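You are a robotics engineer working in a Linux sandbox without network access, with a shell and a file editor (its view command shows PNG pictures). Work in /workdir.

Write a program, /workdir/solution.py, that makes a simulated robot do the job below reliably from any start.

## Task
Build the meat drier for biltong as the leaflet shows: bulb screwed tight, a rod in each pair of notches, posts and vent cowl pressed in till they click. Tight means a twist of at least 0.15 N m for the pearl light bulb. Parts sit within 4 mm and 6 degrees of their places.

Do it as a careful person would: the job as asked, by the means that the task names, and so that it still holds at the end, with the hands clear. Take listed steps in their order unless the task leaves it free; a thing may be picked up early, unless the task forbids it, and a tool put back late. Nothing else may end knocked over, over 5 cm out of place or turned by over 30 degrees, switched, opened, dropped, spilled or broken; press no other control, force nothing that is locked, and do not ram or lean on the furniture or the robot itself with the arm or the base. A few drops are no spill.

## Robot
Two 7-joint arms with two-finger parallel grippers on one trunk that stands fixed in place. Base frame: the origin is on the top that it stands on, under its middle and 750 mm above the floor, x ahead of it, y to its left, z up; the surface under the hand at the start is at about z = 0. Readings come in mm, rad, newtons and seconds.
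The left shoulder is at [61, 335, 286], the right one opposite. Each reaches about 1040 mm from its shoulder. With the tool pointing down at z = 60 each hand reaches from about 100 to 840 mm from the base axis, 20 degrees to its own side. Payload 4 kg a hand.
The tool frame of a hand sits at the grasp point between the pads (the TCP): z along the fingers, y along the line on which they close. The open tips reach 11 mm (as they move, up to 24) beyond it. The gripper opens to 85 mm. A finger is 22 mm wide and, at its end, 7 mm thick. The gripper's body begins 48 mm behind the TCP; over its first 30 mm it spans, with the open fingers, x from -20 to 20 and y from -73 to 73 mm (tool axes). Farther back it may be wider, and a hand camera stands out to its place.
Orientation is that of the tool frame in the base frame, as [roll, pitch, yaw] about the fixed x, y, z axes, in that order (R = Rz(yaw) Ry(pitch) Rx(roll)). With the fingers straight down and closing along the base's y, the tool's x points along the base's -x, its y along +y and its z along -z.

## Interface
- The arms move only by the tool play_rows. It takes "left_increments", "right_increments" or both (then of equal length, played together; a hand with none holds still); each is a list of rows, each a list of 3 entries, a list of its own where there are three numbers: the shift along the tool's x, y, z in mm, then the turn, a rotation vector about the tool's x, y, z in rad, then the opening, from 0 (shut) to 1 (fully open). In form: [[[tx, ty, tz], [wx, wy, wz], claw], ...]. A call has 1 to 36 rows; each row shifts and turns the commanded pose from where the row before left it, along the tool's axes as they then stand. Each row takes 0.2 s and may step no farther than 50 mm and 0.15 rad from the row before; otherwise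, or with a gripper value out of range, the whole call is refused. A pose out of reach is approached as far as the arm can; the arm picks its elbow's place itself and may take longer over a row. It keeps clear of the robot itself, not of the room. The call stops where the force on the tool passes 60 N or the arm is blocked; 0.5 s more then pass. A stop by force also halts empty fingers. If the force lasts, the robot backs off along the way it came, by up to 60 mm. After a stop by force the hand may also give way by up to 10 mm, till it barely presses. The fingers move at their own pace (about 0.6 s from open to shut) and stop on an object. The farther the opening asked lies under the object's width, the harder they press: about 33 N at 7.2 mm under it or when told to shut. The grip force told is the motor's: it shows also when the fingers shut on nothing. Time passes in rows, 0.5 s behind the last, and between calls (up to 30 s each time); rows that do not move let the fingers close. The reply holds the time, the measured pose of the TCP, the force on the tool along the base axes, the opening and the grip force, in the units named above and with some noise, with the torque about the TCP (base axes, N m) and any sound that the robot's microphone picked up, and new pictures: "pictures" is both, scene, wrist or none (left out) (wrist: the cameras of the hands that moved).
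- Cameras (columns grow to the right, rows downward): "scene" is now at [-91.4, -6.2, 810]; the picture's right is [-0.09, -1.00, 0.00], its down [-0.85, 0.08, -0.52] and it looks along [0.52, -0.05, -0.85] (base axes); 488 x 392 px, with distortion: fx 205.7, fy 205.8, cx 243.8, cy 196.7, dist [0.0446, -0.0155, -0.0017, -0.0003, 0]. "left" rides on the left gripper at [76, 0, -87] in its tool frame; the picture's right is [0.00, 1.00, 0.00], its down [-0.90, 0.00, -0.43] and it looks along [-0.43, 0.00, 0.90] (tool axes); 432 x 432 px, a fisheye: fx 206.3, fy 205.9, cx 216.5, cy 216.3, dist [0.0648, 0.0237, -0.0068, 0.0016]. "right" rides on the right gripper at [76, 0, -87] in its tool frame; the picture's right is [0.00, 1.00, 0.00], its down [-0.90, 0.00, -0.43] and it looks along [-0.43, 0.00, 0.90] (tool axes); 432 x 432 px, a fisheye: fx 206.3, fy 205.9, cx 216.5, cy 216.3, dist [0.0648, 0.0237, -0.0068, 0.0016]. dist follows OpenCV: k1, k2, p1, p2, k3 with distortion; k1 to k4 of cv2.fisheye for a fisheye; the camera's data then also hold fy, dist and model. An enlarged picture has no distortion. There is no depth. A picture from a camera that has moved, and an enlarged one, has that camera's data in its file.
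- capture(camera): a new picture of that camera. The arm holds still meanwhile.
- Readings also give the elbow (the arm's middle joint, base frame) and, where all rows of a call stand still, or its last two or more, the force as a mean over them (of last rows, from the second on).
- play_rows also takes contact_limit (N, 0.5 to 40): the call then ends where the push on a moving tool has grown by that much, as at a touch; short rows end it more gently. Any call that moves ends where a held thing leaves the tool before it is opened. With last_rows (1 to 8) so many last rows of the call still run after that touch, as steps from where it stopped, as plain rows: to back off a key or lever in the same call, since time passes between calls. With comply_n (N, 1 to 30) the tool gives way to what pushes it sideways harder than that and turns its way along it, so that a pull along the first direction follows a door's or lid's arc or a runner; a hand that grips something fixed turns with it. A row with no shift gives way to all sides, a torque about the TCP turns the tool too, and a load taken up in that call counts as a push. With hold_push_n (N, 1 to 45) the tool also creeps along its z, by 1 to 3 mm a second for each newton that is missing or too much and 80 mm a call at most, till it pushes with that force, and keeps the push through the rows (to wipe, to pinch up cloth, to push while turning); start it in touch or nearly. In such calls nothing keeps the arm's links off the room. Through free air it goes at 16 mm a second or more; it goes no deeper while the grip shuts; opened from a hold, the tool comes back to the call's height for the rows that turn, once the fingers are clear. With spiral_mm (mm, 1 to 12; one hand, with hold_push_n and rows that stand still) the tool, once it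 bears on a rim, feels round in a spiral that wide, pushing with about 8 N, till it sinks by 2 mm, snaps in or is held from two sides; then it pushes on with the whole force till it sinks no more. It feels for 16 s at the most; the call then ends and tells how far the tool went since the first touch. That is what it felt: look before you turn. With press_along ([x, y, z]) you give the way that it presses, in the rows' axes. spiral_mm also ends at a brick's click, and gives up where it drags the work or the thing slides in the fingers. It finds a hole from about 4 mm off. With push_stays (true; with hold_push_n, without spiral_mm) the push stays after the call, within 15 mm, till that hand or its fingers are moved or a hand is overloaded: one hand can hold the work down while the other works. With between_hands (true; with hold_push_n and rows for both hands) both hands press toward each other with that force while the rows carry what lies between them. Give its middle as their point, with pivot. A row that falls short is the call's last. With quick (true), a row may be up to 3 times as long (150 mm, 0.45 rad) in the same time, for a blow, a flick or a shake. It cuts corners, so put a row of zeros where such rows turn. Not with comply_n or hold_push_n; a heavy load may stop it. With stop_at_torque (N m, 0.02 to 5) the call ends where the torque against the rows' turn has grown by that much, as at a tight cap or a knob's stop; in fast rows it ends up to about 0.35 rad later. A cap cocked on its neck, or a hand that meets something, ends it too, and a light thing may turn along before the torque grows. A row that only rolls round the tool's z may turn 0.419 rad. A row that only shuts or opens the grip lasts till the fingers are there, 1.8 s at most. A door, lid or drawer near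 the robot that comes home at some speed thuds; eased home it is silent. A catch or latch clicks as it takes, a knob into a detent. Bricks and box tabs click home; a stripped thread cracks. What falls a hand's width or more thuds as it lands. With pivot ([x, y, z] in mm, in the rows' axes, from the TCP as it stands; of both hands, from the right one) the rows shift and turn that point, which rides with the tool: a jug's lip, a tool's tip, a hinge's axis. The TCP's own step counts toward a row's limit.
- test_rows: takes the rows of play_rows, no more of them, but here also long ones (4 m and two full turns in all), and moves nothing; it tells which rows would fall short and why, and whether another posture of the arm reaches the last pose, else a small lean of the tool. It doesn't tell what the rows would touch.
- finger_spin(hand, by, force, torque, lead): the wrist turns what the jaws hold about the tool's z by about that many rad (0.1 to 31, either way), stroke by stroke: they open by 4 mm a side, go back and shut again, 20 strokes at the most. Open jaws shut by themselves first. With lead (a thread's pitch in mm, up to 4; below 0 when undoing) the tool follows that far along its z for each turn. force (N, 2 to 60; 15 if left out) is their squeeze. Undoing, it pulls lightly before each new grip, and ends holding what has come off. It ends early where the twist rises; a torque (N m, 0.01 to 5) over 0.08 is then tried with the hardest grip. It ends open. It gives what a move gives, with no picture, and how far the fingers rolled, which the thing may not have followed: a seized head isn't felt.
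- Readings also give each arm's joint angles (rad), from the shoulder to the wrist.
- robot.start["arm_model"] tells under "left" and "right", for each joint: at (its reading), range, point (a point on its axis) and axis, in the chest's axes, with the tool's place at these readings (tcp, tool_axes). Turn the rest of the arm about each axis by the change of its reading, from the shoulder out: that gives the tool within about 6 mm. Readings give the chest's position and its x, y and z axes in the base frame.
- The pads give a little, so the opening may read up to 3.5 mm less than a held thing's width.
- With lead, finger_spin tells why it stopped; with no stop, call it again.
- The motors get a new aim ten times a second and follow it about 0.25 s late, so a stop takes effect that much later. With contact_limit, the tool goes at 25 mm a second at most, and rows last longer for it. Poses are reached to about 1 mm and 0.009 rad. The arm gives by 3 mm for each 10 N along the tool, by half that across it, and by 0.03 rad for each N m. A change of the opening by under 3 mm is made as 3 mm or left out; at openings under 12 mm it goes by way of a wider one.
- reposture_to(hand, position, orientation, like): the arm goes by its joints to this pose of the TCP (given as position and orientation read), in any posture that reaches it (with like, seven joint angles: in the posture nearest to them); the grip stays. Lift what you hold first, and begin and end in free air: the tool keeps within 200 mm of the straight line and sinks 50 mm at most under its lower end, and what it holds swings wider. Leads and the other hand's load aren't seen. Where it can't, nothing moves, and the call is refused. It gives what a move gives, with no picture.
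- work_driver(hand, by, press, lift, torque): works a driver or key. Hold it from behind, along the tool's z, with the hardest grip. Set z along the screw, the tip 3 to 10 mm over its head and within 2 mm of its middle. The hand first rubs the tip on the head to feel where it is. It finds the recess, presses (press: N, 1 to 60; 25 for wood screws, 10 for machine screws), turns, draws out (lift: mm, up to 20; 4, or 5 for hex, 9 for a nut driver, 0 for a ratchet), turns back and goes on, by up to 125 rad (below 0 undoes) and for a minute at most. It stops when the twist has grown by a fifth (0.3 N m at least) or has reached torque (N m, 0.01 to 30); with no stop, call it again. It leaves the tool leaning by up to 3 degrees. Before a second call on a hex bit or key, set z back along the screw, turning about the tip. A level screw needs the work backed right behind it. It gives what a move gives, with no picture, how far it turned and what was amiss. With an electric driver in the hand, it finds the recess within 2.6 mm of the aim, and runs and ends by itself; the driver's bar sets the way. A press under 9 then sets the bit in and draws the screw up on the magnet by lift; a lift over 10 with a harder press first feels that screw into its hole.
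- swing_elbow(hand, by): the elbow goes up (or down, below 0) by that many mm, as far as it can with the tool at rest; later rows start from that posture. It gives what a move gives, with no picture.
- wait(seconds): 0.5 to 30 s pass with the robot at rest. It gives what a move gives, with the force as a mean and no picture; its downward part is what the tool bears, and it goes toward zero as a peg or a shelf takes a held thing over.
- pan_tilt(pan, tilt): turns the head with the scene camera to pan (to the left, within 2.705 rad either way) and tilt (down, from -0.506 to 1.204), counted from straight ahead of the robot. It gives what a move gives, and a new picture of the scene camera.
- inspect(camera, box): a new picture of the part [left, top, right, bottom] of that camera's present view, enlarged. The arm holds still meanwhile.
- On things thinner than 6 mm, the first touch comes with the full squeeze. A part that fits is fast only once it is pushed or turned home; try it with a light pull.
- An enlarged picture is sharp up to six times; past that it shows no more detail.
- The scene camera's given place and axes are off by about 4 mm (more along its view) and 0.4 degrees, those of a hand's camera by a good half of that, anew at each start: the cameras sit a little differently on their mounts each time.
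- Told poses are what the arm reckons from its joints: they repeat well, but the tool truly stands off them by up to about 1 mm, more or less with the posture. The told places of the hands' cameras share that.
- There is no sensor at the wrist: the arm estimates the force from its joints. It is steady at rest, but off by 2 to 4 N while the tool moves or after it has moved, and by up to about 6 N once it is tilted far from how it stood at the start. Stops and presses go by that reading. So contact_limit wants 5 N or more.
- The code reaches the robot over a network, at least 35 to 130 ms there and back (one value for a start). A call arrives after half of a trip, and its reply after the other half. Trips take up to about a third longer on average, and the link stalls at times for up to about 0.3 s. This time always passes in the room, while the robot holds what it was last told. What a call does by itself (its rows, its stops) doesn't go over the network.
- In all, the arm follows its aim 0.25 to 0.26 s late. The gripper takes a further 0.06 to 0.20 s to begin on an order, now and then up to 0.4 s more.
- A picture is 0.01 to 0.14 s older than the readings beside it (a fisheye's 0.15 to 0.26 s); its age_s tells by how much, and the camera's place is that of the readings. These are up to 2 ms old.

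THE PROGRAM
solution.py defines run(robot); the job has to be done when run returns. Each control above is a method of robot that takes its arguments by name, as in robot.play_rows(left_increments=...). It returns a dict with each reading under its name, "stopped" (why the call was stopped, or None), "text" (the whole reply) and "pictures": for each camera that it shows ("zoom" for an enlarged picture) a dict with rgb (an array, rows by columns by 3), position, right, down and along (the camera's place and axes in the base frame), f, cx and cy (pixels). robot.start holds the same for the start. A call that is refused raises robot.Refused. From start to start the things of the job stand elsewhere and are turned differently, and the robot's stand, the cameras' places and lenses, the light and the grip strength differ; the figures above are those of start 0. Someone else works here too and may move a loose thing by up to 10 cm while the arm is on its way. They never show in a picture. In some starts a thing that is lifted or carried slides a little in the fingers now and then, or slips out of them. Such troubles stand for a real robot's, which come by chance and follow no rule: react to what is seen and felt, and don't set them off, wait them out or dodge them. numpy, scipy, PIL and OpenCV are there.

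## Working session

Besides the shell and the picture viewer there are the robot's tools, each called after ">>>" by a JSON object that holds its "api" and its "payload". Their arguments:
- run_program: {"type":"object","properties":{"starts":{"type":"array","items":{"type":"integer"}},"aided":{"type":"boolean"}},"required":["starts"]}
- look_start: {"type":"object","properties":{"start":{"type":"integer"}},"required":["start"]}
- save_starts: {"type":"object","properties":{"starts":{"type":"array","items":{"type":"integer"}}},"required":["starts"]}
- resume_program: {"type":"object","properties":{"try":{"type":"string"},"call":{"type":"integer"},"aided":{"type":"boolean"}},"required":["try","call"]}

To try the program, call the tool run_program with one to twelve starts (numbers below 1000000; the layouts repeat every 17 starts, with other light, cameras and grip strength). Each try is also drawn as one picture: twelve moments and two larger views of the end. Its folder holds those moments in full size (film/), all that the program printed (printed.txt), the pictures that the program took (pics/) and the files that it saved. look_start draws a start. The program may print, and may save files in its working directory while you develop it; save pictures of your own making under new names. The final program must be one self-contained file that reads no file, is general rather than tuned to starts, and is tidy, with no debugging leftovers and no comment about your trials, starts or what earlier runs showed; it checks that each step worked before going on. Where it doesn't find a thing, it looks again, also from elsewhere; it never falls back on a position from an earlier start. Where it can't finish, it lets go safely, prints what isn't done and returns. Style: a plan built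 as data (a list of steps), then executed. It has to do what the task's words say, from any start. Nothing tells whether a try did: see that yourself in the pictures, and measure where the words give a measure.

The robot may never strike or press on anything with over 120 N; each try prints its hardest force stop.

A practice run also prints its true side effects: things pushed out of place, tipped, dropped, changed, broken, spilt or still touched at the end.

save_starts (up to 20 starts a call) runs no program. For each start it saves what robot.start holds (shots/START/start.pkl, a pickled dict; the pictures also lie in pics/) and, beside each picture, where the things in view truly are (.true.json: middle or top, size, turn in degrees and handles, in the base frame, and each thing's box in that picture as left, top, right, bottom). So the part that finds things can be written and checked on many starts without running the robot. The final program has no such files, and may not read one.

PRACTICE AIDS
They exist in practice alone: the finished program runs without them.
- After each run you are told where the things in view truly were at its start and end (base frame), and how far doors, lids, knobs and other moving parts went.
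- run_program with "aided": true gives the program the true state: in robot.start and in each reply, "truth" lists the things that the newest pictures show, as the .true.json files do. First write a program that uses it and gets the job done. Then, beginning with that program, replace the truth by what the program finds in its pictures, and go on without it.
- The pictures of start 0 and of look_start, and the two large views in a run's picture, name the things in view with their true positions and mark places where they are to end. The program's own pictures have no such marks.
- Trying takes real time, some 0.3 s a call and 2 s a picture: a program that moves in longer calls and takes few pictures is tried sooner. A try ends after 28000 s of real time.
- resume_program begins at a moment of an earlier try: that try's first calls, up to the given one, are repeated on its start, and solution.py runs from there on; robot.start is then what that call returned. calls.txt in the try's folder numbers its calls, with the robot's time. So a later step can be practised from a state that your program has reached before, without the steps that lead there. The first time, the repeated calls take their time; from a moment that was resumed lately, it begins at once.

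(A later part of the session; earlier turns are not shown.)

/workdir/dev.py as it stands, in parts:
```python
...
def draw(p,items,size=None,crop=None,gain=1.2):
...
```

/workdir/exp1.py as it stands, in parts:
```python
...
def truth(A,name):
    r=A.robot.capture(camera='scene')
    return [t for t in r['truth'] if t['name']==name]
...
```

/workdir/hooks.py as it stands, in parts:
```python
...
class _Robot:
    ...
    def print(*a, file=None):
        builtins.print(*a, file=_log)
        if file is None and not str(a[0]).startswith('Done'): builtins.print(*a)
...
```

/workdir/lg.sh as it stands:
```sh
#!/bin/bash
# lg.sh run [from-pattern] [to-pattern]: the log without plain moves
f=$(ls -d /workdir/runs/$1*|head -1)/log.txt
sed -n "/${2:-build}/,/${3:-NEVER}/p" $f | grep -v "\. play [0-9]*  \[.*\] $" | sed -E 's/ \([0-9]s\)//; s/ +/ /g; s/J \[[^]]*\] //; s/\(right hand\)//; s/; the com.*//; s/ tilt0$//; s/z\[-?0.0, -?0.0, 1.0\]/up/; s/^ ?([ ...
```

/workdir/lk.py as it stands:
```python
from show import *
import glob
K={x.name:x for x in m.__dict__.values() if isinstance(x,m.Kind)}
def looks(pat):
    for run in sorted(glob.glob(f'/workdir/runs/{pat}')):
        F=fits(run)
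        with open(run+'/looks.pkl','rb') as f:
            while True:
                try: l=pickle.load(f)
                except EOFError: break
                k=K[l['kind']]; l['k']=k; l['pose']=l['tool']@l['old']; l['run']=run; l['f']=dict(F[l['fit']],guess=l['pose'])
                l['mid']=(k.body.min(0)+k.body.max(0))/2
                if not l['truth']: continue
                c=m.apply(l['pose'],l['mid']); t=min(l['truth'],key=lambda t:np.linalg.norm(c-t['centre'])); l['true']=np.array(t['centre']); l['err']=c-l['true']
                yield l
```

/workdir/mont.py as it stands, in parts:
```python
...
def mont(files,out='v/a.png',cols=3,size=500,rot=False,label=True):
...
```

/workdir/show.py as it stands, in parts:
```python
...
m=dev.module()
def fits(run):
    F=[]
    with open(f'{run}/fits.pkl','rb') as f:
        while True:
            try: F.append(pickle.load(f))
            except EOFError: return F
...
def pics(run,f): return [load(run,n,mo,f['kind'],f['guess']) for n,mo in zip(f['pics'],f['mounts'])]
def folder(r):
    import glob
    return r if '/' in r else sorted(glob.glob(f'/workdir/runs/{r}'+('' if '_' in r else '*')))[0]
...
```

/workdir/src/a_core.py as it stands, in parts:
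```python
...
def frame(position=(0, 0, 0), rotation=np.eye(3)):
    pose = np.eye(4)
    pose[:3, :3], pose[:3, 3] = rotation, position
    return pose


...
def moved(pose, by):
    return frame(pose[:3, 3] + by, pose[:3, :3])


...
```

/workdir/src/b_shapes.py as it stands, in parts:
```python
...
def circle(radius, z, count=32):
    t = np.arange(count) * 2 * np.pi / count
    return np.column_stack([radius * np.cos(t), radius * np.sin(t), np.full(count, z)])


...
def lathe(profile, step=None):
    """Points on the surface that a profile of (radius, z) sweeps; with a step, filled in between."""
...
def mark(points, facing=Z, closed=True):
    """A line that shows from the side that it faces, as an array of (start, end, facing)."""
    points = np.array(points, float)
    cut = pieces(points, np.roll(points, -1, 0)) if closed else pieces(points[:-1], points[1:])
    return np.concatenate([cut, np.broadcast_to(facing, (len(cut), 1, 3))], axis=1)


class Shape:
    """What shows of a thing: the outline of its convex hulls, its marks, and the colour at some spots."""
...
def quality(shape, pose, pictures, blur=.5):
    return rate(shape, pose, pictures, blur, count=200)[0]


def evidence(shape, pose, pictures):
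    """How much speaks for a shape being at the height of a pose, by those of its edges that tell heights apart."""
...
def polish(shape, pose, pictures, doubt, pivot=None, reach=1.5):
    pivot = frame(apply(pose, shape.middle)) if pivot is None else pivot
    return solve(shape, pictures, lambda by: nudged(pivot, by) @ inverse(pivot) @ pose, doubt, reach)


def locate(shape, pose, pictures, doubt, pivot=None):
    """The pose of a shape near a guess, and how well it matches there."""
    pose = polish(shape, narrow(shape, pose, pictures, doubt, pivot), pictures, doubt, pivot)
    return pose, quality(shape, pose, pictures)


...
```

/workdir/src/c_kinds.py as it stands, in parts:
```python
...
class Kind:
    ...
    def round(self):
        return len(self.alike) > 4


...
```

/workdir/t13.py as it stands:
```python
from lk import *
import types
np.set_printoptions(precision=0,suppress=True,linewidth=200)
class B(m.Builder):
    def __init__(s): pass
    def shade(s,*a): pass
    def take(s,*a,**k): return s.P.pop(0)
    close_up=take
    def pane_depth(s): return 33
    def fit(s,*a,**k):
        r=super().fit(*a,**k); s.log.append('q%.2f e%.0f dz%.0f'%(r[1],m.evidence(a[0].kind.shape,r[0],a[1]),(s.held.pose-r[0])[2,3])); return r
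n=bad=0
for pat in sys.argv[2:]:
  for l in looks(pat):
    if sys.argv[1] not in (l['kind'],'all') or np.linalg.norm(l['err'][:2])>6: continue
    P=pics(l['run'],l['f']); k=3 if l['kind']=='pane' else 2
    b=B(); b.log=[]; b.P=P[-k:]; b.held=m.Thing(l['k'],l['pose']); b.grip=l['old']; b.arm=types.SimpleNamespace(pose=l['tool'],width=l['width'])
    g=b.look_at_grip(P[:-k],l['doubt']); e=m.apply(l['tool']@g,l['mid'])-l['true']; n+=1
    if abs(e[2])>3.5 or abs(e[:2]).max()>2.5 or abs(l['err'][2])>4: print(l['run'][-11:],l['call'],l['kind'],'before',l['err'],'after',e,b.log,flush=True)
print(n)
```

```bash
cd /workdir; ./lg.sh 030_start8 "= 0 " | sed -n 1,22p; grep -n "short" runs/030_start8/log.txt runs/030_start9/log.txt | cut -c1-420 | head -4
```

```text
44 > build ==================== 0 screw in the bulb real 166s
48 < fit #51 BULB q0.58 [-206.4 84.4 33.9] z[-0.99, 0.06, 0.15] h-186.8 ERR[-0. 0.3 1. ] tilt77
48 < choose [12.0, 111.0, 13.0, 11.0]
48 > pick 
51 < fit #52 BULB q0.32 [-207.1 85.7 34.4] z[-0.98, 0.08, 0.2] h-311.6 ERR[-0.8 1.4 0.9] tilt77
screw in the bulb: the bulb is no longer where it was
51 > recover 
52 . play 6 {'cl': 15} [-224.9 114.1 142.7] w60.1 F [0, 1, 0] 
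56 < fit #53 BULB q0.62 [-205.9 84.3 34. ] z[-0.97, 0.04, 0.23] h-309.4 ERR[0.2 0.5 0. ] tilt77
56 < fit #54 BULB q0.56 [-206. 84.3 34. ] z[-0.99, 0.07, 0.13] h-295.4 ERR[0.4 0.2 1.3] tilt77
56 < choose [7.1, 71.0, 11.0, 11.0]
56 > pick 
59 < fit #55 BULB q0.19 [-205.1 83.8 33.9] z[-0.97, 0.04, 0.23] h-49.6 ERR[1.1 0.1 0. ] tilt77
screw in the bulb: the bulb is no longer where it was
59 > recover 
60 . play 6 {'cl': 15} [-217.6 56.5 144.5] w60.4 F [-1, 0, 0] 
64 < fit #56 BULB q0.63 [-206.2 83.9 32.5] z[-0.98, 0.04, 0.22] h-50.7 ERR[-0. 0.1 -1.2] tilt77
64 < fit #57 BULB q0.61 [-206.3 83.9 32.6] z[-0.99, 0.07, 0.11] h-76.9 ERR[ 0.2 -0.2 0.2] tilt77
64 < choose [12.1, 111.0, 13.0, 11.0]
64 > pick 
67 < fit #58 BULB q0.25 [-208. 85.1 32.7] z[-0.99, 0.06, 0.13] h-300.4 ERR[-1.6 1.1 0.1] tilt77
screw in the bulb: the bulb is no longer where it was
runs/030_start8/log.txt:188: 117  216.3  . play 13 {'contact_limit': 15} [-218.1   58.   351.5] w60.1 F [-1, 1, -1] J [0.2, 0.8, 0.3, 0.5, -0.1, 2.1, -0.9]  right hand out of reach, approached as far as the arm can: row 11 (row 11: joint 6 at its end (1 is at the shoulder); short by 9.0 mm and 0.017 rad)
runs/030_start9/log.txt:99:  60  124.5    . play 36 {'contact_limit': 10} [-140.    65.1  107.8] w43.5 F [0, 2, -1] J [-0.2, 1.4, -0.6, 0.6, -0.0, 2.1, -0.6]  right hand out of reach, approached as far as the arm can: row 33 (row 33: joint 6 at its end (1 is at the shoulder); short by 1.0 mm and 0.07 rad)
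```

```bash
cd /workdir; ./lg.sh 030_start3 "= 4 " | grep -v "fit #.*POST" | sed -n 1,50p
```

```text
224 > build ==================== 4 press in post 3 real 382s
228 < choose [0.1, 0.0, 2.0, 2.0]
228 > pick 
233 . play 13 {'cl': 10} [ 342. -124.3 188.7] w40.4 F [-1, 1, 2] 
234 > bring 
235 . play 3 {'cl': 10} [ 342.7 -124. 225.9] w20.0 F [-2, 2, -1] 
237 < look_at_grip check_grip grip [ -1.1 0.4 177. ] [ 0.1 -0.3 0. ] ERR[-0.3 -0.8 -0.1]
238 . play 22 {'cl': 10} [155.3 -51.5 230.2] w20.0 F [-2, 2, -2] 
240 < look_at_grip check_grip SLID grip [ 26. 0.2 172.6] [ 0.2 7.4 -0. ] ERR[-2.8 -0.5 15.7] tilt7
241 . play 7 {'cl': 10} [154.6 -51.7 201.1] w20.0 F [-1, 0, 3] stopped in row 3 : TOUCH
242 . play 5 {'cl': 15} [156.8 -51.8 234.8] w20.0 F [0, 1, -1] 
244 < look_at_grip check_grip SLID grip [ 29.4 -0.3 187.8] [ 0.2 7.7 -0.1] ERR[ 0. -0.5 0. ] tilt8
245 . play 8 {'cl': 10} [127.7 -23.1 243.1] w20.0 F [-1, 2, -2] 
247 < look_at_grip check_grip grip [ 29.3 -0.2 188.1] [ 0.2 7.7 -0.1] ERR[-0.8 -0.1 0. ] tilt8
248 . play 11 {'cl': 10} [ 89.4 7.2 235.1] w20.0 F [-1, 2, 2] 
248 > insert 
250 < fit #166 BASE q0.60 [ 4.7 65.9 40. ] up h-0.1 ERR[ 4.3 0.2 14. ]
252 < look_at_grip check_grip grip [ 28.2 0.2 187.6] [ 0.1 7.2 -0.1] ERR[-0.7 -0.3 0.4]
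255 . play 9 {'cl': 7} [ 90.2 7. 230.4] w20.0 F [-2, 2, 2] stopped in row 5 : TOUCH
258 < fit #170 BASE q0.60 [ 4.7 65.6 40.2] up h-0.0 ERR[ 4.3 -0.1 14.2]
260 < look_at_grip check_grip grip [ 28.1 0. 188. ] [ 0.2 7. -0.1] ERR[-0.4 -0. 1.1]
262 < line_up again
263 . play 9 {'cl': 7} [ 90.5 6.8 230.4] w20.0 F [0, 2, 2] stopped in row 5 : TOUCH
266 < fit #174 BASE q0.61 [ 4.7 65.8 40.2] up h-0.0 ERR[ 4.3 0.2 14.2]
268 < look_at_grip check_grip grip [ 28. -0. 187.8] [ 0.1 7.1 -0.2] ERR[-1.2 -0.3 0.6] tilt1
270 < line_up again
271 . play 9 {'cl': 7} [ 89.2 6.6 230.5] w20.0 F [-1, 3, 2] stopped in row 4 : TOUCH
274 < fit #178 BASE q0.58 [ 4.6 66. 40.4] up h-0.0 ERR[ 4.2 0.4 14.4]
276 < look_at_grip check_grip grip [ 28.2 -0.4 187.1] [ 0.2 7.1 -0.2] ERR[-0.4 -0.7 0.7] tilt1
278 < line_up again
279 . play 9 {'cl': 7} [ 89. 7. 230.3] w20.0 F [-1, 0, 1] stopped in row 5 : TOUCH
282 < fit #182 BASE q0.59 [ 4.5 65.8 40.3] up h-0.0 ERR[ 4.1 0.2 14.3]
284 < look_at_grip check_grip grip [ 28.1 -0.5 187.5] [ 0.3 7.1 -0.2] ERR[-0.8 -0.6 0.8] tilt1
286 < line_up again
287 . play 9 {'cl': 7} [ 89.4 6.6 230.3] w20.0 F [-1, 1, 2] stopped in row 5 : TOUCH
press in post 3: the post does not go in
288 > recover 
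290 < look_at_grip check_grip grip [ 29. -0.5 188.1] [ 0.3 7.5 -0.2] ERR[-0.8 -0. -0.2] tilt1
291 . play 23 {'cl': 10} [276.9 -65.2 240.1] w20.0 F [-2, 2, -1] 
293 < look_at_grip check_grip grip [ 29.7 0. 190.4] [ 0.2 7.5 -0.2] ERR[ 0.1 -0.5 0.5] tilt1
294 . play 8 {'cl': 10} [ 337.6 -123.7 232.7] w20.0 F [-1, 0, 0] 
296 < look_at_grip check_grip grip [ 29.7 -0.4 190. ] [ 0.2 7.5 -0.2] ERR[ 0. -0.8 0.5] tilt1
298 . play 11 {'cl': 7} [ 336.9 -123.8 205.1] w20.0 F [-1, 2, 2] stopped in row 10 : TOUCH
298 > release 
304 < choose [0.1, 0.0, 0.0, 2.0]
304 > pick 
309 . play 13 {'cl': 10} [ 342.7 -125.2 188.7] w40.4 F [0, 0, 2] 
310 > bring 
311 . play 3 {'cl': 10} [ 343.4 -124.7 226.6] w20.0 F [-1, 2, -2] 
313 < look_at_grip check_grip grip [ -1.2 -0.4 175.8] [ 0.3 -0.3 0.1] ERR[-0.3 -0.4 0.8]
```

```bash
cd /workdir; grep "fit.*BASE" runs/030_start3/log.txt | cut -c1-120 | sed -n 1,16p;  python3 show.py 030_start3 166 p$(python3 -c "
from show import *
print(fits(folder('030_start3'))[166]['pics'][0]-2)"); cp v/a.png v/b.png; python3 show.py 030_start8 51 52 55 58
```

```text
  27   28.1   < fit #1 BASE q0.88 [ 0.9 69.4 36.5] z[0.0, -0.0, 1.0] h-0.1 ERR[ 0.5  3.8 10.5] tilt0 (0s)
  27   28.1   < fit #2 BASE q0.06 [-343.1   75.    39.4] z[0.0, -0.0, 1.0] h-7.3 ERR[-343.5    9.4   13.4] tilt0 (0s)
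  27   28.1   < fit #3 BASE q0.02 [-185.5  120.6   36.9] z[-0.0, 0.0, 1.0] h-120.1 ERR[-185.9   55.    10.9] tilt0 (0s)
  94  197.2     < fit #79 BASE q0.84 [-1.1 65.8 39.6] z[0.0, 0.0, 1.0] h0.0 ERR[-1.5  0.2 13.6] tilt0 (0s)
 101  202.4     < fit #83 BASE q0.82 [-1.4 65.8 39.4] z[0.0, 0.0, 1.0] h0.0 ERR[-1.8  0.2 13.4] tilt0 (0s)
 113  215.7    < fit #89 BASE q0.83 [-0.7 66.2 39.4] z[0.0, 0.0, 1.0] h-0.1 ERR[-1.2  0.6 13.4] tilt0 (0s)
 126  291.6    < fit #95 BASE q0.83 [-0.9 66.1 40.2] z[0.0, 0.0, 1.0] h0.2 ERR[-1.3  0.5 14.2] tilt0 (0s)
 149  330.9     < fit #109 BASE q0.89 [-0.5 66.1 40.1] z[0.0, 0.0, 1.0] h0.0 ERR[-1.   0.5 14.1] tilt0 (0s)
 161  345.4    < fit #115 BASE q0.88 [-0.  66.1 39.6] z[0.0, 0.0, 1.0] h-0.1 ERR[-0.4  0.5 13.6] tilt0 (0s)
 180  384.9     < fit #126 BASE q0.78 [-0.1 66.6 39.6] z[0.0, 0.0, 1.0] h0.1 ERR[-0.5  0.9 13.6] tilt0 (0s)
 193  403.3    < fit #132 BASE q0.86 [-0.9 66.6 39.2] z[0.0, 0.0, 1.0] h0.0 ERR[-1.3  1.  13.2] tilt0 (0s)
 212  451.7     < fit #143 BASE q0.79 [-0.6 65.6 39.9] z[0.0, 0.0, 1.0] h0.0 ERR[-1.  -0.  13.9] tilt0 (0s)
 224  466.8    < fit #149 BASE q0.70 [ 3.5 67.6 40.5] z[0.0, 0.0, 1.0] h0.2 ERR[ 3.1  2.  14.5] tilt0 (0s)
 250  516.0     < fit #166 BASE q0.60 [ 4.7 65.9 40. ] z[0.0, 0.0, 1.0] h-0.1 ERR[ 4.3  0.2 14. ] tilt0 (0s)
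 258  521.4     < fit #170 BASE q0.60 [ 4.7 65.6 40.2] z[0.0, 0.0, 1.0] h-0.0 ERR[ 4.3 -0.1 14.2] tilt0 (0s)
 266  526.8     < fit #174 BASE q0.61 [ 4.7 65.8 40.2] z[0.0, 0.0, 1.0] h-0.0 ERR[ 4.3  0.2 14.2] tilt0 (0s)
```

View /workdir/v/b.png

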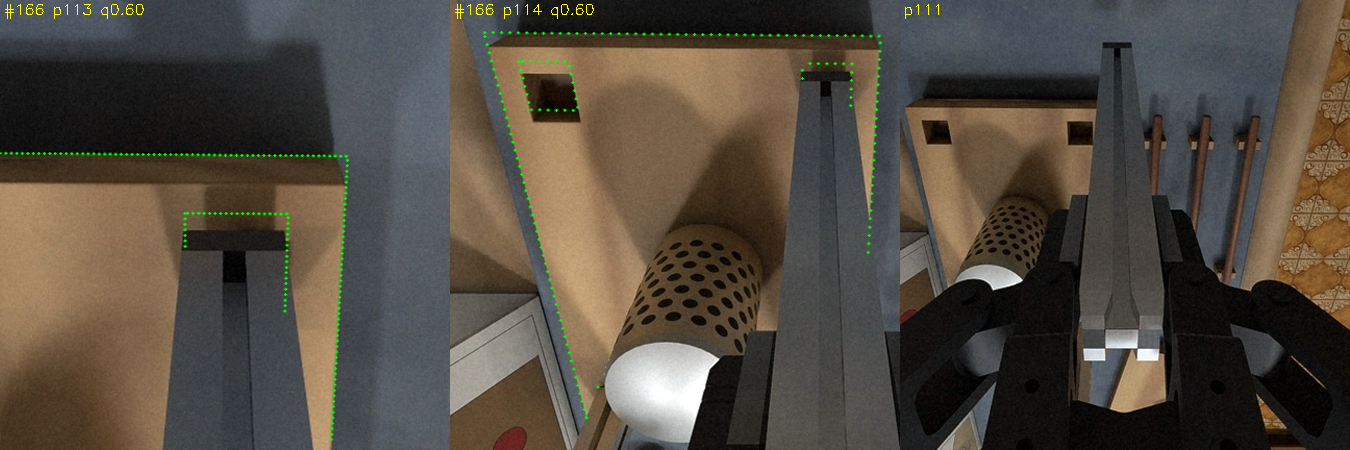

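View /workdir/v/a.png

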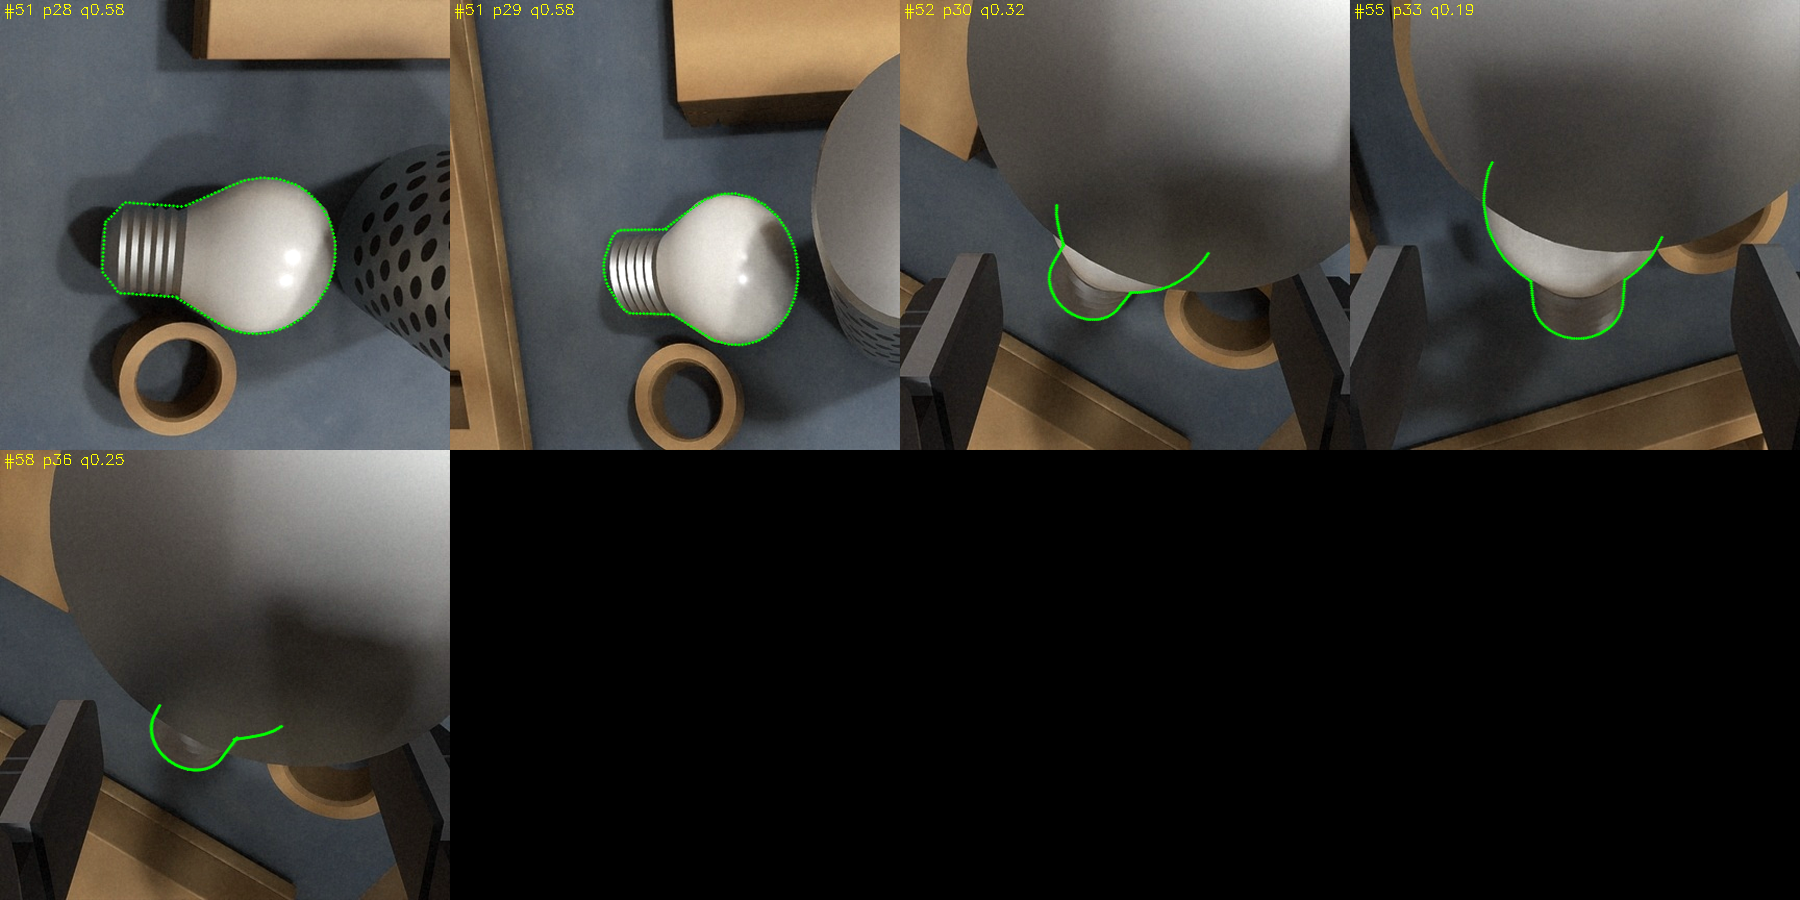

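```bash
cd /workdir; python3 t13.py post 030_start1 030_start6; python3 - <<'EOF'
from lk import *
np.set_printoptions(precision=0,suppress=True,linewidth=200)
for l in looks('030_start1'):
    if l['call'] in (174,178):
        P=pics(l['run'],l['f']); print(l['fit'],l['err'])
        for p in P: print(np.array([m.evidence(l['k'].shape,m.moved(l['pose'],-m.Z*d),[p]) for d in np.arange(0,30,1.5)]))
        if l['call']==174:
            ims=[dev.draw(p,[(l['k'].shape,ps)],450) for ps in (l['pose'],m.moved(l['pose'],-l['err'])) for p in P]; mont.mont(ims,cols=4,size=450)
EOF
```

```text
/030_start1 174 post before [-1. -0. 17.] after [-0. -1. 17.] ['q0.66 e23 dz-0', 'q0.65 e33 dz4', 'q0.63 e87 dz16']
/030_start1 178 post before [-1.  0. 17.] after [-1. -1. 18.] ['q0.70 e29 dz-2', 'q0.65 e99 dz15', 'q0.62 e41 dz12']
/030_start1 181 post before [-1.  1. 16.] after [-1. -0. 16.] ['q0.68 e4 dz-0', 'q0.64 e84 dz16', 'q0.64 e86 dz16']
/030_start1 186 post before [-1.  1. 16.] after [-1. -0.  1.] ['q0.62 e35 dz-2', 'q0.60 e117 dz15', 'q0.60 e116 dz15']
/030_start6 172 post before [ 2. -1. 13.] after [0. 1. 3.] ['q0.53 e-8 dz-1', 'q0.71 e95 dz10', 'q0.72 e93 dz11']
/030_start6 213 post before [1. 0. 0.] after [ 1.  1. -6.] ['q0.70 e24 dz-2', 'q0.68 e40 dz6', 'q0.70 e36 dz-4']
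26
121 [-1. -0. 17.]
[ 20.   0.  15.  -2. -11.  13.  -8. -15. -19. -48.  -4.  13. -32. -24.  -8. -14. -69. -47. -17. -64.]
[ 8.  1. -4. -7. -8. -8. -8. -7.  3.  4.  2.  3. 10. 10. 11.  7. -0. -3.  2.  6.]
124 [-1.  0. 17.]
[ 18.  -2.  26.  16.  13.  -1. -36. -12.  -7. -68.  63. -34. -53. -24.  32. -54. -63.  -0. -43. -70.]
[10.  4.  1.  3.  6. 14. 19. 19. 15.  7. -2. -5. -5. -4. -3. -4. -4. -4. -4. -4.]
```

View /workdir/v/a.png

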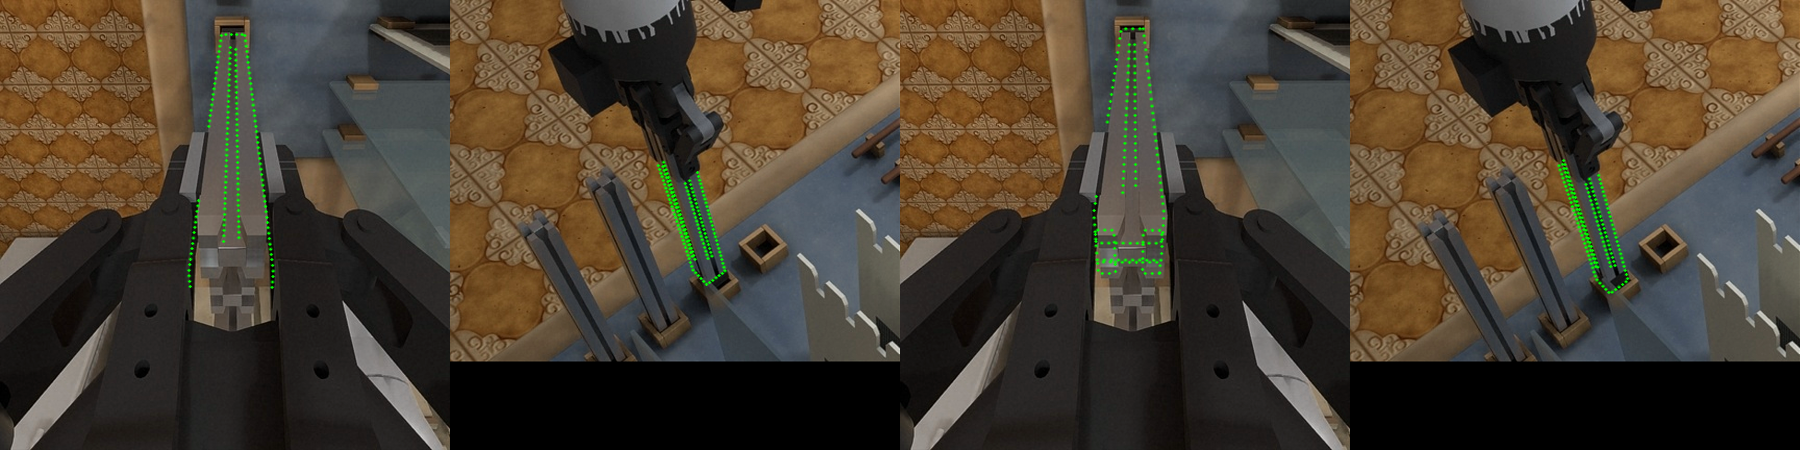

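```bash
cd /workdir; cat > t19.py <<'EOF'
from show import *
import glob
def cowls():
    for run in sorted(glob.glob('runs/030*')+glob.glob('runs/028*')+glob.glob('runs/026*')):
        last=None
        for i,f in enumerate(fits(run)):
            if f['shape']!='COWL' or len(f['pics'])!=2 or f['pivot'] is not None or f['q']<.5 or f['pics']==last: continue
            last=f['pics']; P=pics(run,f); t=P[-1].truth['vent cowl'][0]
            if t['tilt']>1: continue
            yield run,i,f,P,np.array(t['centre'])
if __name__=='__main__':
    ims=[]; seen={}
    for run,i,f,P,c in cowls():
        key=(run,c[2]>100); seen[key]=seen.get(key,0)+1
        if seen[key]>1: continue
        pose=m.frame(c-m.Z*16); fitted,q=m.locate(m.COWL,pose,P,(1.5,1.5,3,0,0,0))
        print(run[5:],i,c,(fitted-pose)[:3,3].round(1),round(q,2))
        if len(ims)<8 and key[0][5:8]=='030': ims+=[dev.draw(p,[(m.COWL,m.moved(pose,(fitted-pose)[:3,3]*(1,1,0)))],450,(c,38)) for p in P]
    mont.mont(ims,cols=4,size=450)
EOF
python3 t19.py
```

```text
026_start10 366 [ 636. -372.   28.] [-0.6 -0.8  1.1] 0.7
026_start4 356 [ 694. -279.   28.] [-0.1 -1.2  1.5] 0.73
026_start5 365 [ 693. -278.   28.] [-0.1  0.   1.7] 0.66
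028_start0 334 [ 699. -482.   28.] [-0.8  0.2  1.1] 0.68
028_start0 358 [ 438. -140.  270.] [ 0.7 -0.4  2.2] 0.62
030_start1 344 [ 647. -360.   28.] [0.1 0.3 3.6] 0.71
030_start1 360 [ 438. -141.  270.] [-0.8 -0.6  3.1] 0.62
030_start11 326 [ 679. -465.   28.] [ 0.  -0.7  2.3] 0.72
030_start11 341 [ 439. -141.  270.] [-0.2 -0.6  2.4] 0.65
030_start6 345 [ 702. -463.   28.] [ 1.2 -0.5  2.4] 0.68
030_start6 360 [ 439. -142.  270.] [0.  0.  1.8] 0.62
030_start9 323 [ 668. -442.   28.] [-0.1  0.2  2.2] 0.71
030_start9 338 [ 438. -139.  270.] [-0.2  0.   2. ] 0.65
```

View /workdir/v/a.png

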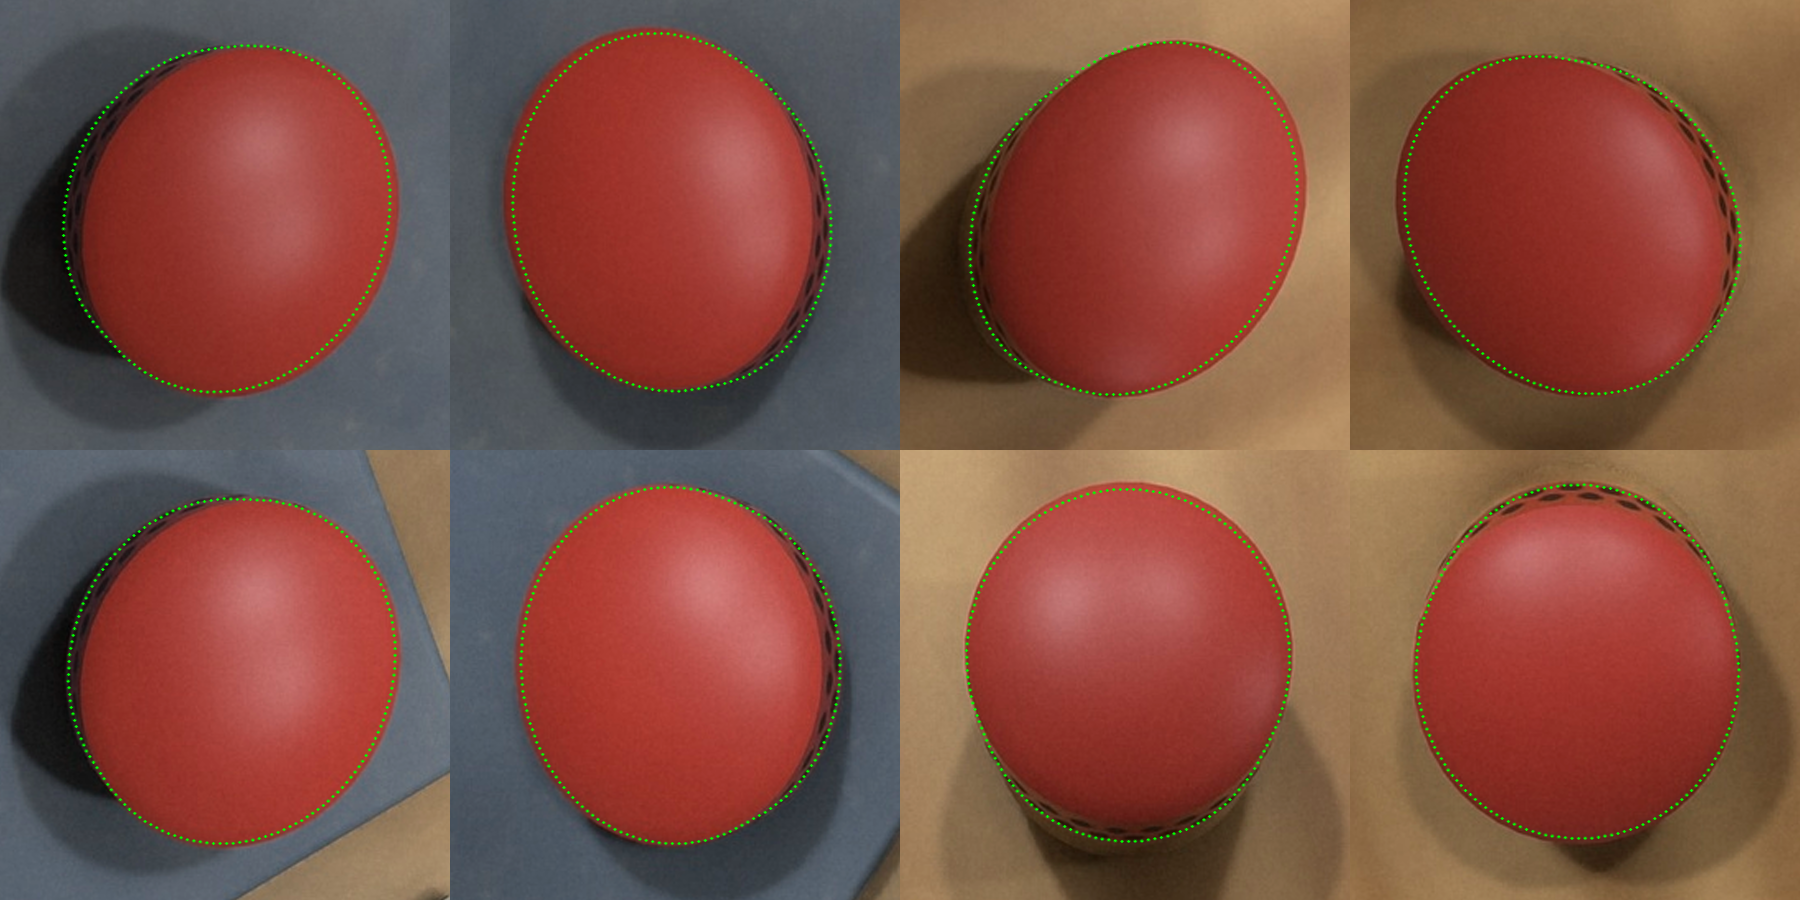

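```bash
cd /workdir; cat > t20.py <<'EOF'
from t19 import *
D=[];seen=set()
for run,i,f,P,c in cowls():
    key=(run,c[2]>100)
    if key not in seen: seen.add(key); D.append((P,c))
def shape(R,zr,r0,z0,mk):
    head=[(r0,z0),(R,zr)]+[(R*np.cos(t),zr+(32-zr)*np.sin(t)) for t in (.4,.8,1.2,1.57)]
    return m.Shape([m.lathe(head),m.lathe(m.COWL_STEM)],[m.mark(m.circle(R,zr))] if mk else (),colour='red',spots=m.circle(17,28,8))
for R,zr,r0,z0,mk in [(28,22,27.5,9,0),(28,24,27.5,9,0),(28,25,27.5,9,0),(28,26,27.5,9,0),(28,25,27,9,0),(28,25,27,10,0),(28.3,25,27,10,0),(28,25,27,10,1),(28,24,27,10,1),(28,26,27,10,1),(28,25,26.5,10,1)]:
    S=shape(R,zr,r0,z0,mk); E=[];Q=[]
    for P,c in D:
        pose=m.frame(c-m.Z*16); f=m.polish(S,m.polish(S,pose,P,(1.5,1.5,3,0,0,0)),P,(1.5,1.5,3,0,0,0)); E.append((f-pose)[2,3]); Q.append(m.quality(S,f,P))
    print(R,zr,r0,z0,mk,'dz %.1f sd %.1f q %.3f'%(np.mean(E),np.std(E),np.mean(Q)))
EOF
python3 t20.py
```

```text
28 22 27.5 9 0 dz 2.1 sd 0.7 q 0.678
28 24 27.5 9 0 dz 0.1 sd 0.7 q 0.687
28 25 27.5 9 0 dz -0.9 sd 0.7 q 0.693
28 26 27.5 9 0 dz -1.9 sd 0.7 q 0.696
28 25 27 9 0 dz -0.9 sd 0.7 q 0.675
28 25 27 10 0 dz -0.9 sd 0.7 q 0.673
28.3 25 27 10 0 dz -1.6 sd 0.7 q 0.674
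28 25 27 10 1 dz -0.9 sd 0.7 q 0.703
28 24 27 10 1 dz 0.1 sd 0.7 q 0.706
28 26 27 10 1 dz -1.9 sd 0.7 q 0.703
28 25 26.5 10 1 dz -0.9 sd 0.7 q 0.706
```

```bash
cd /workdir; ./lg.sh 030_start3 "= 4 " | grep -v "fit #.*POST" | awk '$1>=555 && $1<=625 || /^press/' | sed -n 6,60p;  ./lg.sh 030_start6 "= 9 " "= 10 " | grep -v "fit #" | sed -n 5,60p
```

```text
555 < look_at_grip check_grip grip [ 0.2 0.4 176.3] [-0. -0.2 0. ] ERR[-0.3 -0.3 -0.7]
556 . play 20 {'cl': 10} [159.4 -22.3 232.1] w20.0 F [0, 0, -2] 
558 < look_at_grip check_grip grip [ -0.3 0. 176.5] [ 0.2 -0.2 0.1] ERR[-0.6 -0.6 1.6]
559 . play 8 {'cl': 10} [ 92.7 6.9 218.4] w20.0 F [0, 1, 3] 
559 > insert 
561 < fit #330 BASE q0.48 [ 1.2 65.6 42.4] z[0.0, 0.0, 0.96] h1.4 ERR[ 0.7 -0.1 15.8]
563 < look_at_grip check_grip grip [ -0.6 -0.1 175.9] [ 0.2 -0.3 -0. ] ERR[-0.1 -0.2 2.5]
568 . play 10 {'cl': 7} [ 85.8 24.8 217.2] w20.0 F [-1, 1, 1] stopped in row 2 : TOUCH
571 < fit #334 BASE q0.45 [ 5. 65.1 42.4] z[0.0, 0.0, 0.88] h4.2 ERR[ 4.5 -0.5 14.6]
573 < look_at_grip check_grip SLID grip [ 7.1 0.9 176.7] [-0.1 2.5 -0. ] ERR[-0.2 -0.4 0.6] tilt4
574 . play 4 [ 85.3 22.2 213.7] w20.0 F [-2, 1, 1] stopped in row 3 : the force on the tool passed its limit at 60 N (the reading
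press in post 3: the arm was stopped: stopped in row 3 : the force on the tool passed its limit at 60 N (the readings are from after the stop)
574 > recover 
576 < look_at_grip check_grip grip [ 11.8 0.3 177.2] [0. 4.3 0. ] ERR[-0.9 -0.2 -4.8] tilt4
577 . play 2 {'cl': 10} [ 85.5 22.3 232.7] w20.0 F [-1, 1, -1] 
579 < look_at_grip check_grip grip [ 11.1 0.1 176.3] [ 0.1 3.8 -0. ] ERR[-0.4 -0.1 -2.8] tilt4
580 . play 24 {'cl': 10} [107.8 -0.4 213.6] w20.0 F [-1, 0, 3] stopped in row 4 : TOUCH
581 . play 5 {'cl': 15} [ 94.4 11.8 239.4] w20.0 F [-1, 3, -2] 
583 < look_at_grip check_grip SLID grip [ 10.9 0.4 171.2] [ 0. 4. -0.] ERR[-1.3 0.2 1.9] tilt4
584 . play 24 {'cl': 10} [106.1 0.4 213.7] w20.0 F [-1, 2, 2] stopped in row 4 : TOUCH
585 . play 4 {'cl': 15} [ 94.2 12.6 234.4] w20.0 F [-1, 2, 0] 
587 < look_at_grip check_grip grip [ 11.1 0.1 169.7] [ 0.1 4.2 -0. ] ERR[-1.4 -0.2 3.4] tilt4
588 . play 24 {'cl': 10} [107.6 -0.4 213.7] w20.0 F [-2, 1, 1] stopped in row 5 : TOUCH
589 . play 5 {'cl': 15} [105. 1.3 248.3] w20.0 F [0, 2, -3] 
591 < look_at_grip check_grip grip [ 11.1 0.1 169.4] [ 0.1 4.3 -0.1] ERR[-0.6 -0.3 3.6] tilt4
592 . play 22 {'cl': 10} [286.6 -64.8 250.3] w20.0 F [-2, 2, -2] 
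594 < look_at_grip check_grip grip [ 11.8 -0.1 170.6] [ 0.2 4.1 -0. ] ERR[ 0.1 -0.1 2.3] tilt1
595 . play 9 {'cl': 10} [ 341.3 -123.5 214.6] w20.0 F [-1, 2, 1] 
597 < look_at_grip check_grip grip [ 12.1 0.4 170.8] [ 0. 4.1 -0. ] ERR[-0.7 -0.4 1.4] tilt1
600 . play 12 {'cl': 7} [ 340.5 -122.8 185.4] w20.0 F [-1, 2, 3] stopped in row 10 : TOUCH
600 > release 
606 < choose [0.1, 0.0, 0.0, 2.0]
606 > pick 
612 . play 13 {'cl': 10} [ 341. -123.9 187.8] w40.4 F [0, 1, 3] 
613 > bring 
614 . play 3 {'cl': 10} [ 341.4 -123.3 226.1] w20.0 F [0, 1, -1] 
616 < look_at_grip check_grip grip [ -0.6 -0.1 176. ] [ 0.3 -0.5 0.1] ERR[-0.2 0.1 1.1]
617 . play 23 {'cl': 10} [126. -23.1 231.6] w20.0 F [0, 1, -3] 
619 < look_at_grip check_grip grip [ -1.2 -0.3 176.6] [ 0.2 -0.6 -0. ] ERR[-0.7 -0.6 0. ]
620 . play 9 {'cl': 10} [ 77.6 28.1 217. ] w20.0 F [-1, 1, 2] stopped in row 7 : TOUCH
621 . play 4 {'cl': 15} [ 75.1 28. 241. ] w20.0 F [-2, 0, -2] 
623 < look_at_grip check_grip grip [ -1.5 -0.2 177.5] [ 0.2 -0.6 0.1] ERR[-0.8 -0.6 -0.5]
624 . play 8 {'cl': 10} [ 77.9 29.2 217. ] w20.0 F [0, 1, 2] stopped in row 6 : TOUCH
625 . play 5 {'cl': 15} [ 77.8 29. 255.5] w20.0 F [-1, 0, -1] 
press in post 3: the post does not get through
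press in post 3: the post does not get through
press in post 3: the post does not get through
400 > bring 
401 . play 3 {'cl': 10} [395.9 60.7 204.2] w2.9 F [1, -1, -2] 
405 < pane_depth 12
405 < look_at_grip check_grip SLID grip [ 0.7 -0.4 188.4] [-0. 0.3 0.3] ERR[ 0.7 -0.4 2.8] tilt1
slide in clear pane 2: the pane has slid in the fingers
405 > recover 
409 < pane_depth 10
409 < look_at_grip check_grip grip [ 0.8 -0.8 186.8] [0.1 0.8 0.4] ERR[0.9 0.3 4.5] tilt1
411 . play 5 {'cl': 7} [395.1 60.7 203. ] w3.2 F [-2, 0, 1] stopped in row 3 : TOUCH
411 > release 
417 < choose [0.7, 0.0, 0.0, 1.0]
417 > pick 
423 . play 12 {'cl': 10} [395.1 63.6 177.7] w17.9 F [1, 0, 0] 
424 > bring 
425 . play 3 {'cl': 10} [395.1 63.9 207.7] w2.9 F [-1, 1, -2] 
429 < pane_depth 37
429 < look_at_grip check_grip grip [ 2.2 -0.6 163.6] [0.1 0.8 0.4] ERR[0.6 0.9 2.1] tilt2
430 . play 36 {'cl': 10} [197.6 -78.4 201.4] w2.9 F [-1, -1, -2] 
431 . play 2 {'cl': 10} [198.1 -78.6 211.4] w2.9 F [0, -1, 0] 
435 < pane_depth 31
435 < look_at_grip check_grip grip [ 4.5 -1.3 165.3] [ 0.3 0.4 -0.1] ERR[ 0.4 -0.5 1. ]
436 . play 19 {'cl': 10} [ 5.2 -34.8 218.6] w2.9 F [0, 1, -2] 
440 < pane_depth 34
440 < look_at_grip check_grip grip [ 4.8 -0.1 165.7] [ 0. 0.5 -0. ] ERR[ 0.5 -0.4 0.9]
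441 . play 4 {'cl': 10} [ -0.4 -29.6 215.5] w2.9 F [-2, 1, 0] 
445 < pane_depth 34
445 < look_at_grip check_grip grip [ 6. -1.4 165.6] [ 0.3 0.9 -0. ] ERR[ 0.9 -0.1 -0.1]
451 < pane_depth 36
451 < look_at_grip check_grip grip [ 2.1 1.9 162.2] [-0.6 0.8 -0.1] ERR[-3. -1.9 4. ] tilt5
452 > insert 
458 < pane_depth 35
458 < look_at_grip check_grip SLID grip [ 5.5 -1.1 162.8] [0.5 1.3 0.2] ERR[0.1 0.5 3.5] tilt1
462 . play 9 {'cl': 7} [ -1.6 4.7 402.8] w2.9 F [0, 0, 0] stopped in row 6 : TOUCH
469 < pane_depth 34
469 < look_at_grip check_grip grip [ 3.8 -0.6 164.3] [0.1 0.2 0.1] ERR[-0.3 -0.4 1.9] tilt1
471 < line_up again
472 . play 9 {'cl': 7} [ -4.4 5.4 387.4] w2.9 F [-1, 1, 0] 
473 . play 21 {'cl': 15} [ -4.7 5.1 219.4] w2.9 F [0, 0, 1] 
474 . play 9 {'cl': 9} [ -4.8 5.2 206.3] w2.9 F [0, 1, 3] stopped in row 8 : TOUCH
474 < insert height 1.2
474 > release 
480 < standing -0.1
480 < build DONE slide in clear pane 2 miss [-0.2 0.8 -0.1] tilt 0.2
Done: slide in clear pane 2
480 > build ==================== 10 lay rod 1 in its notches real 652s
```

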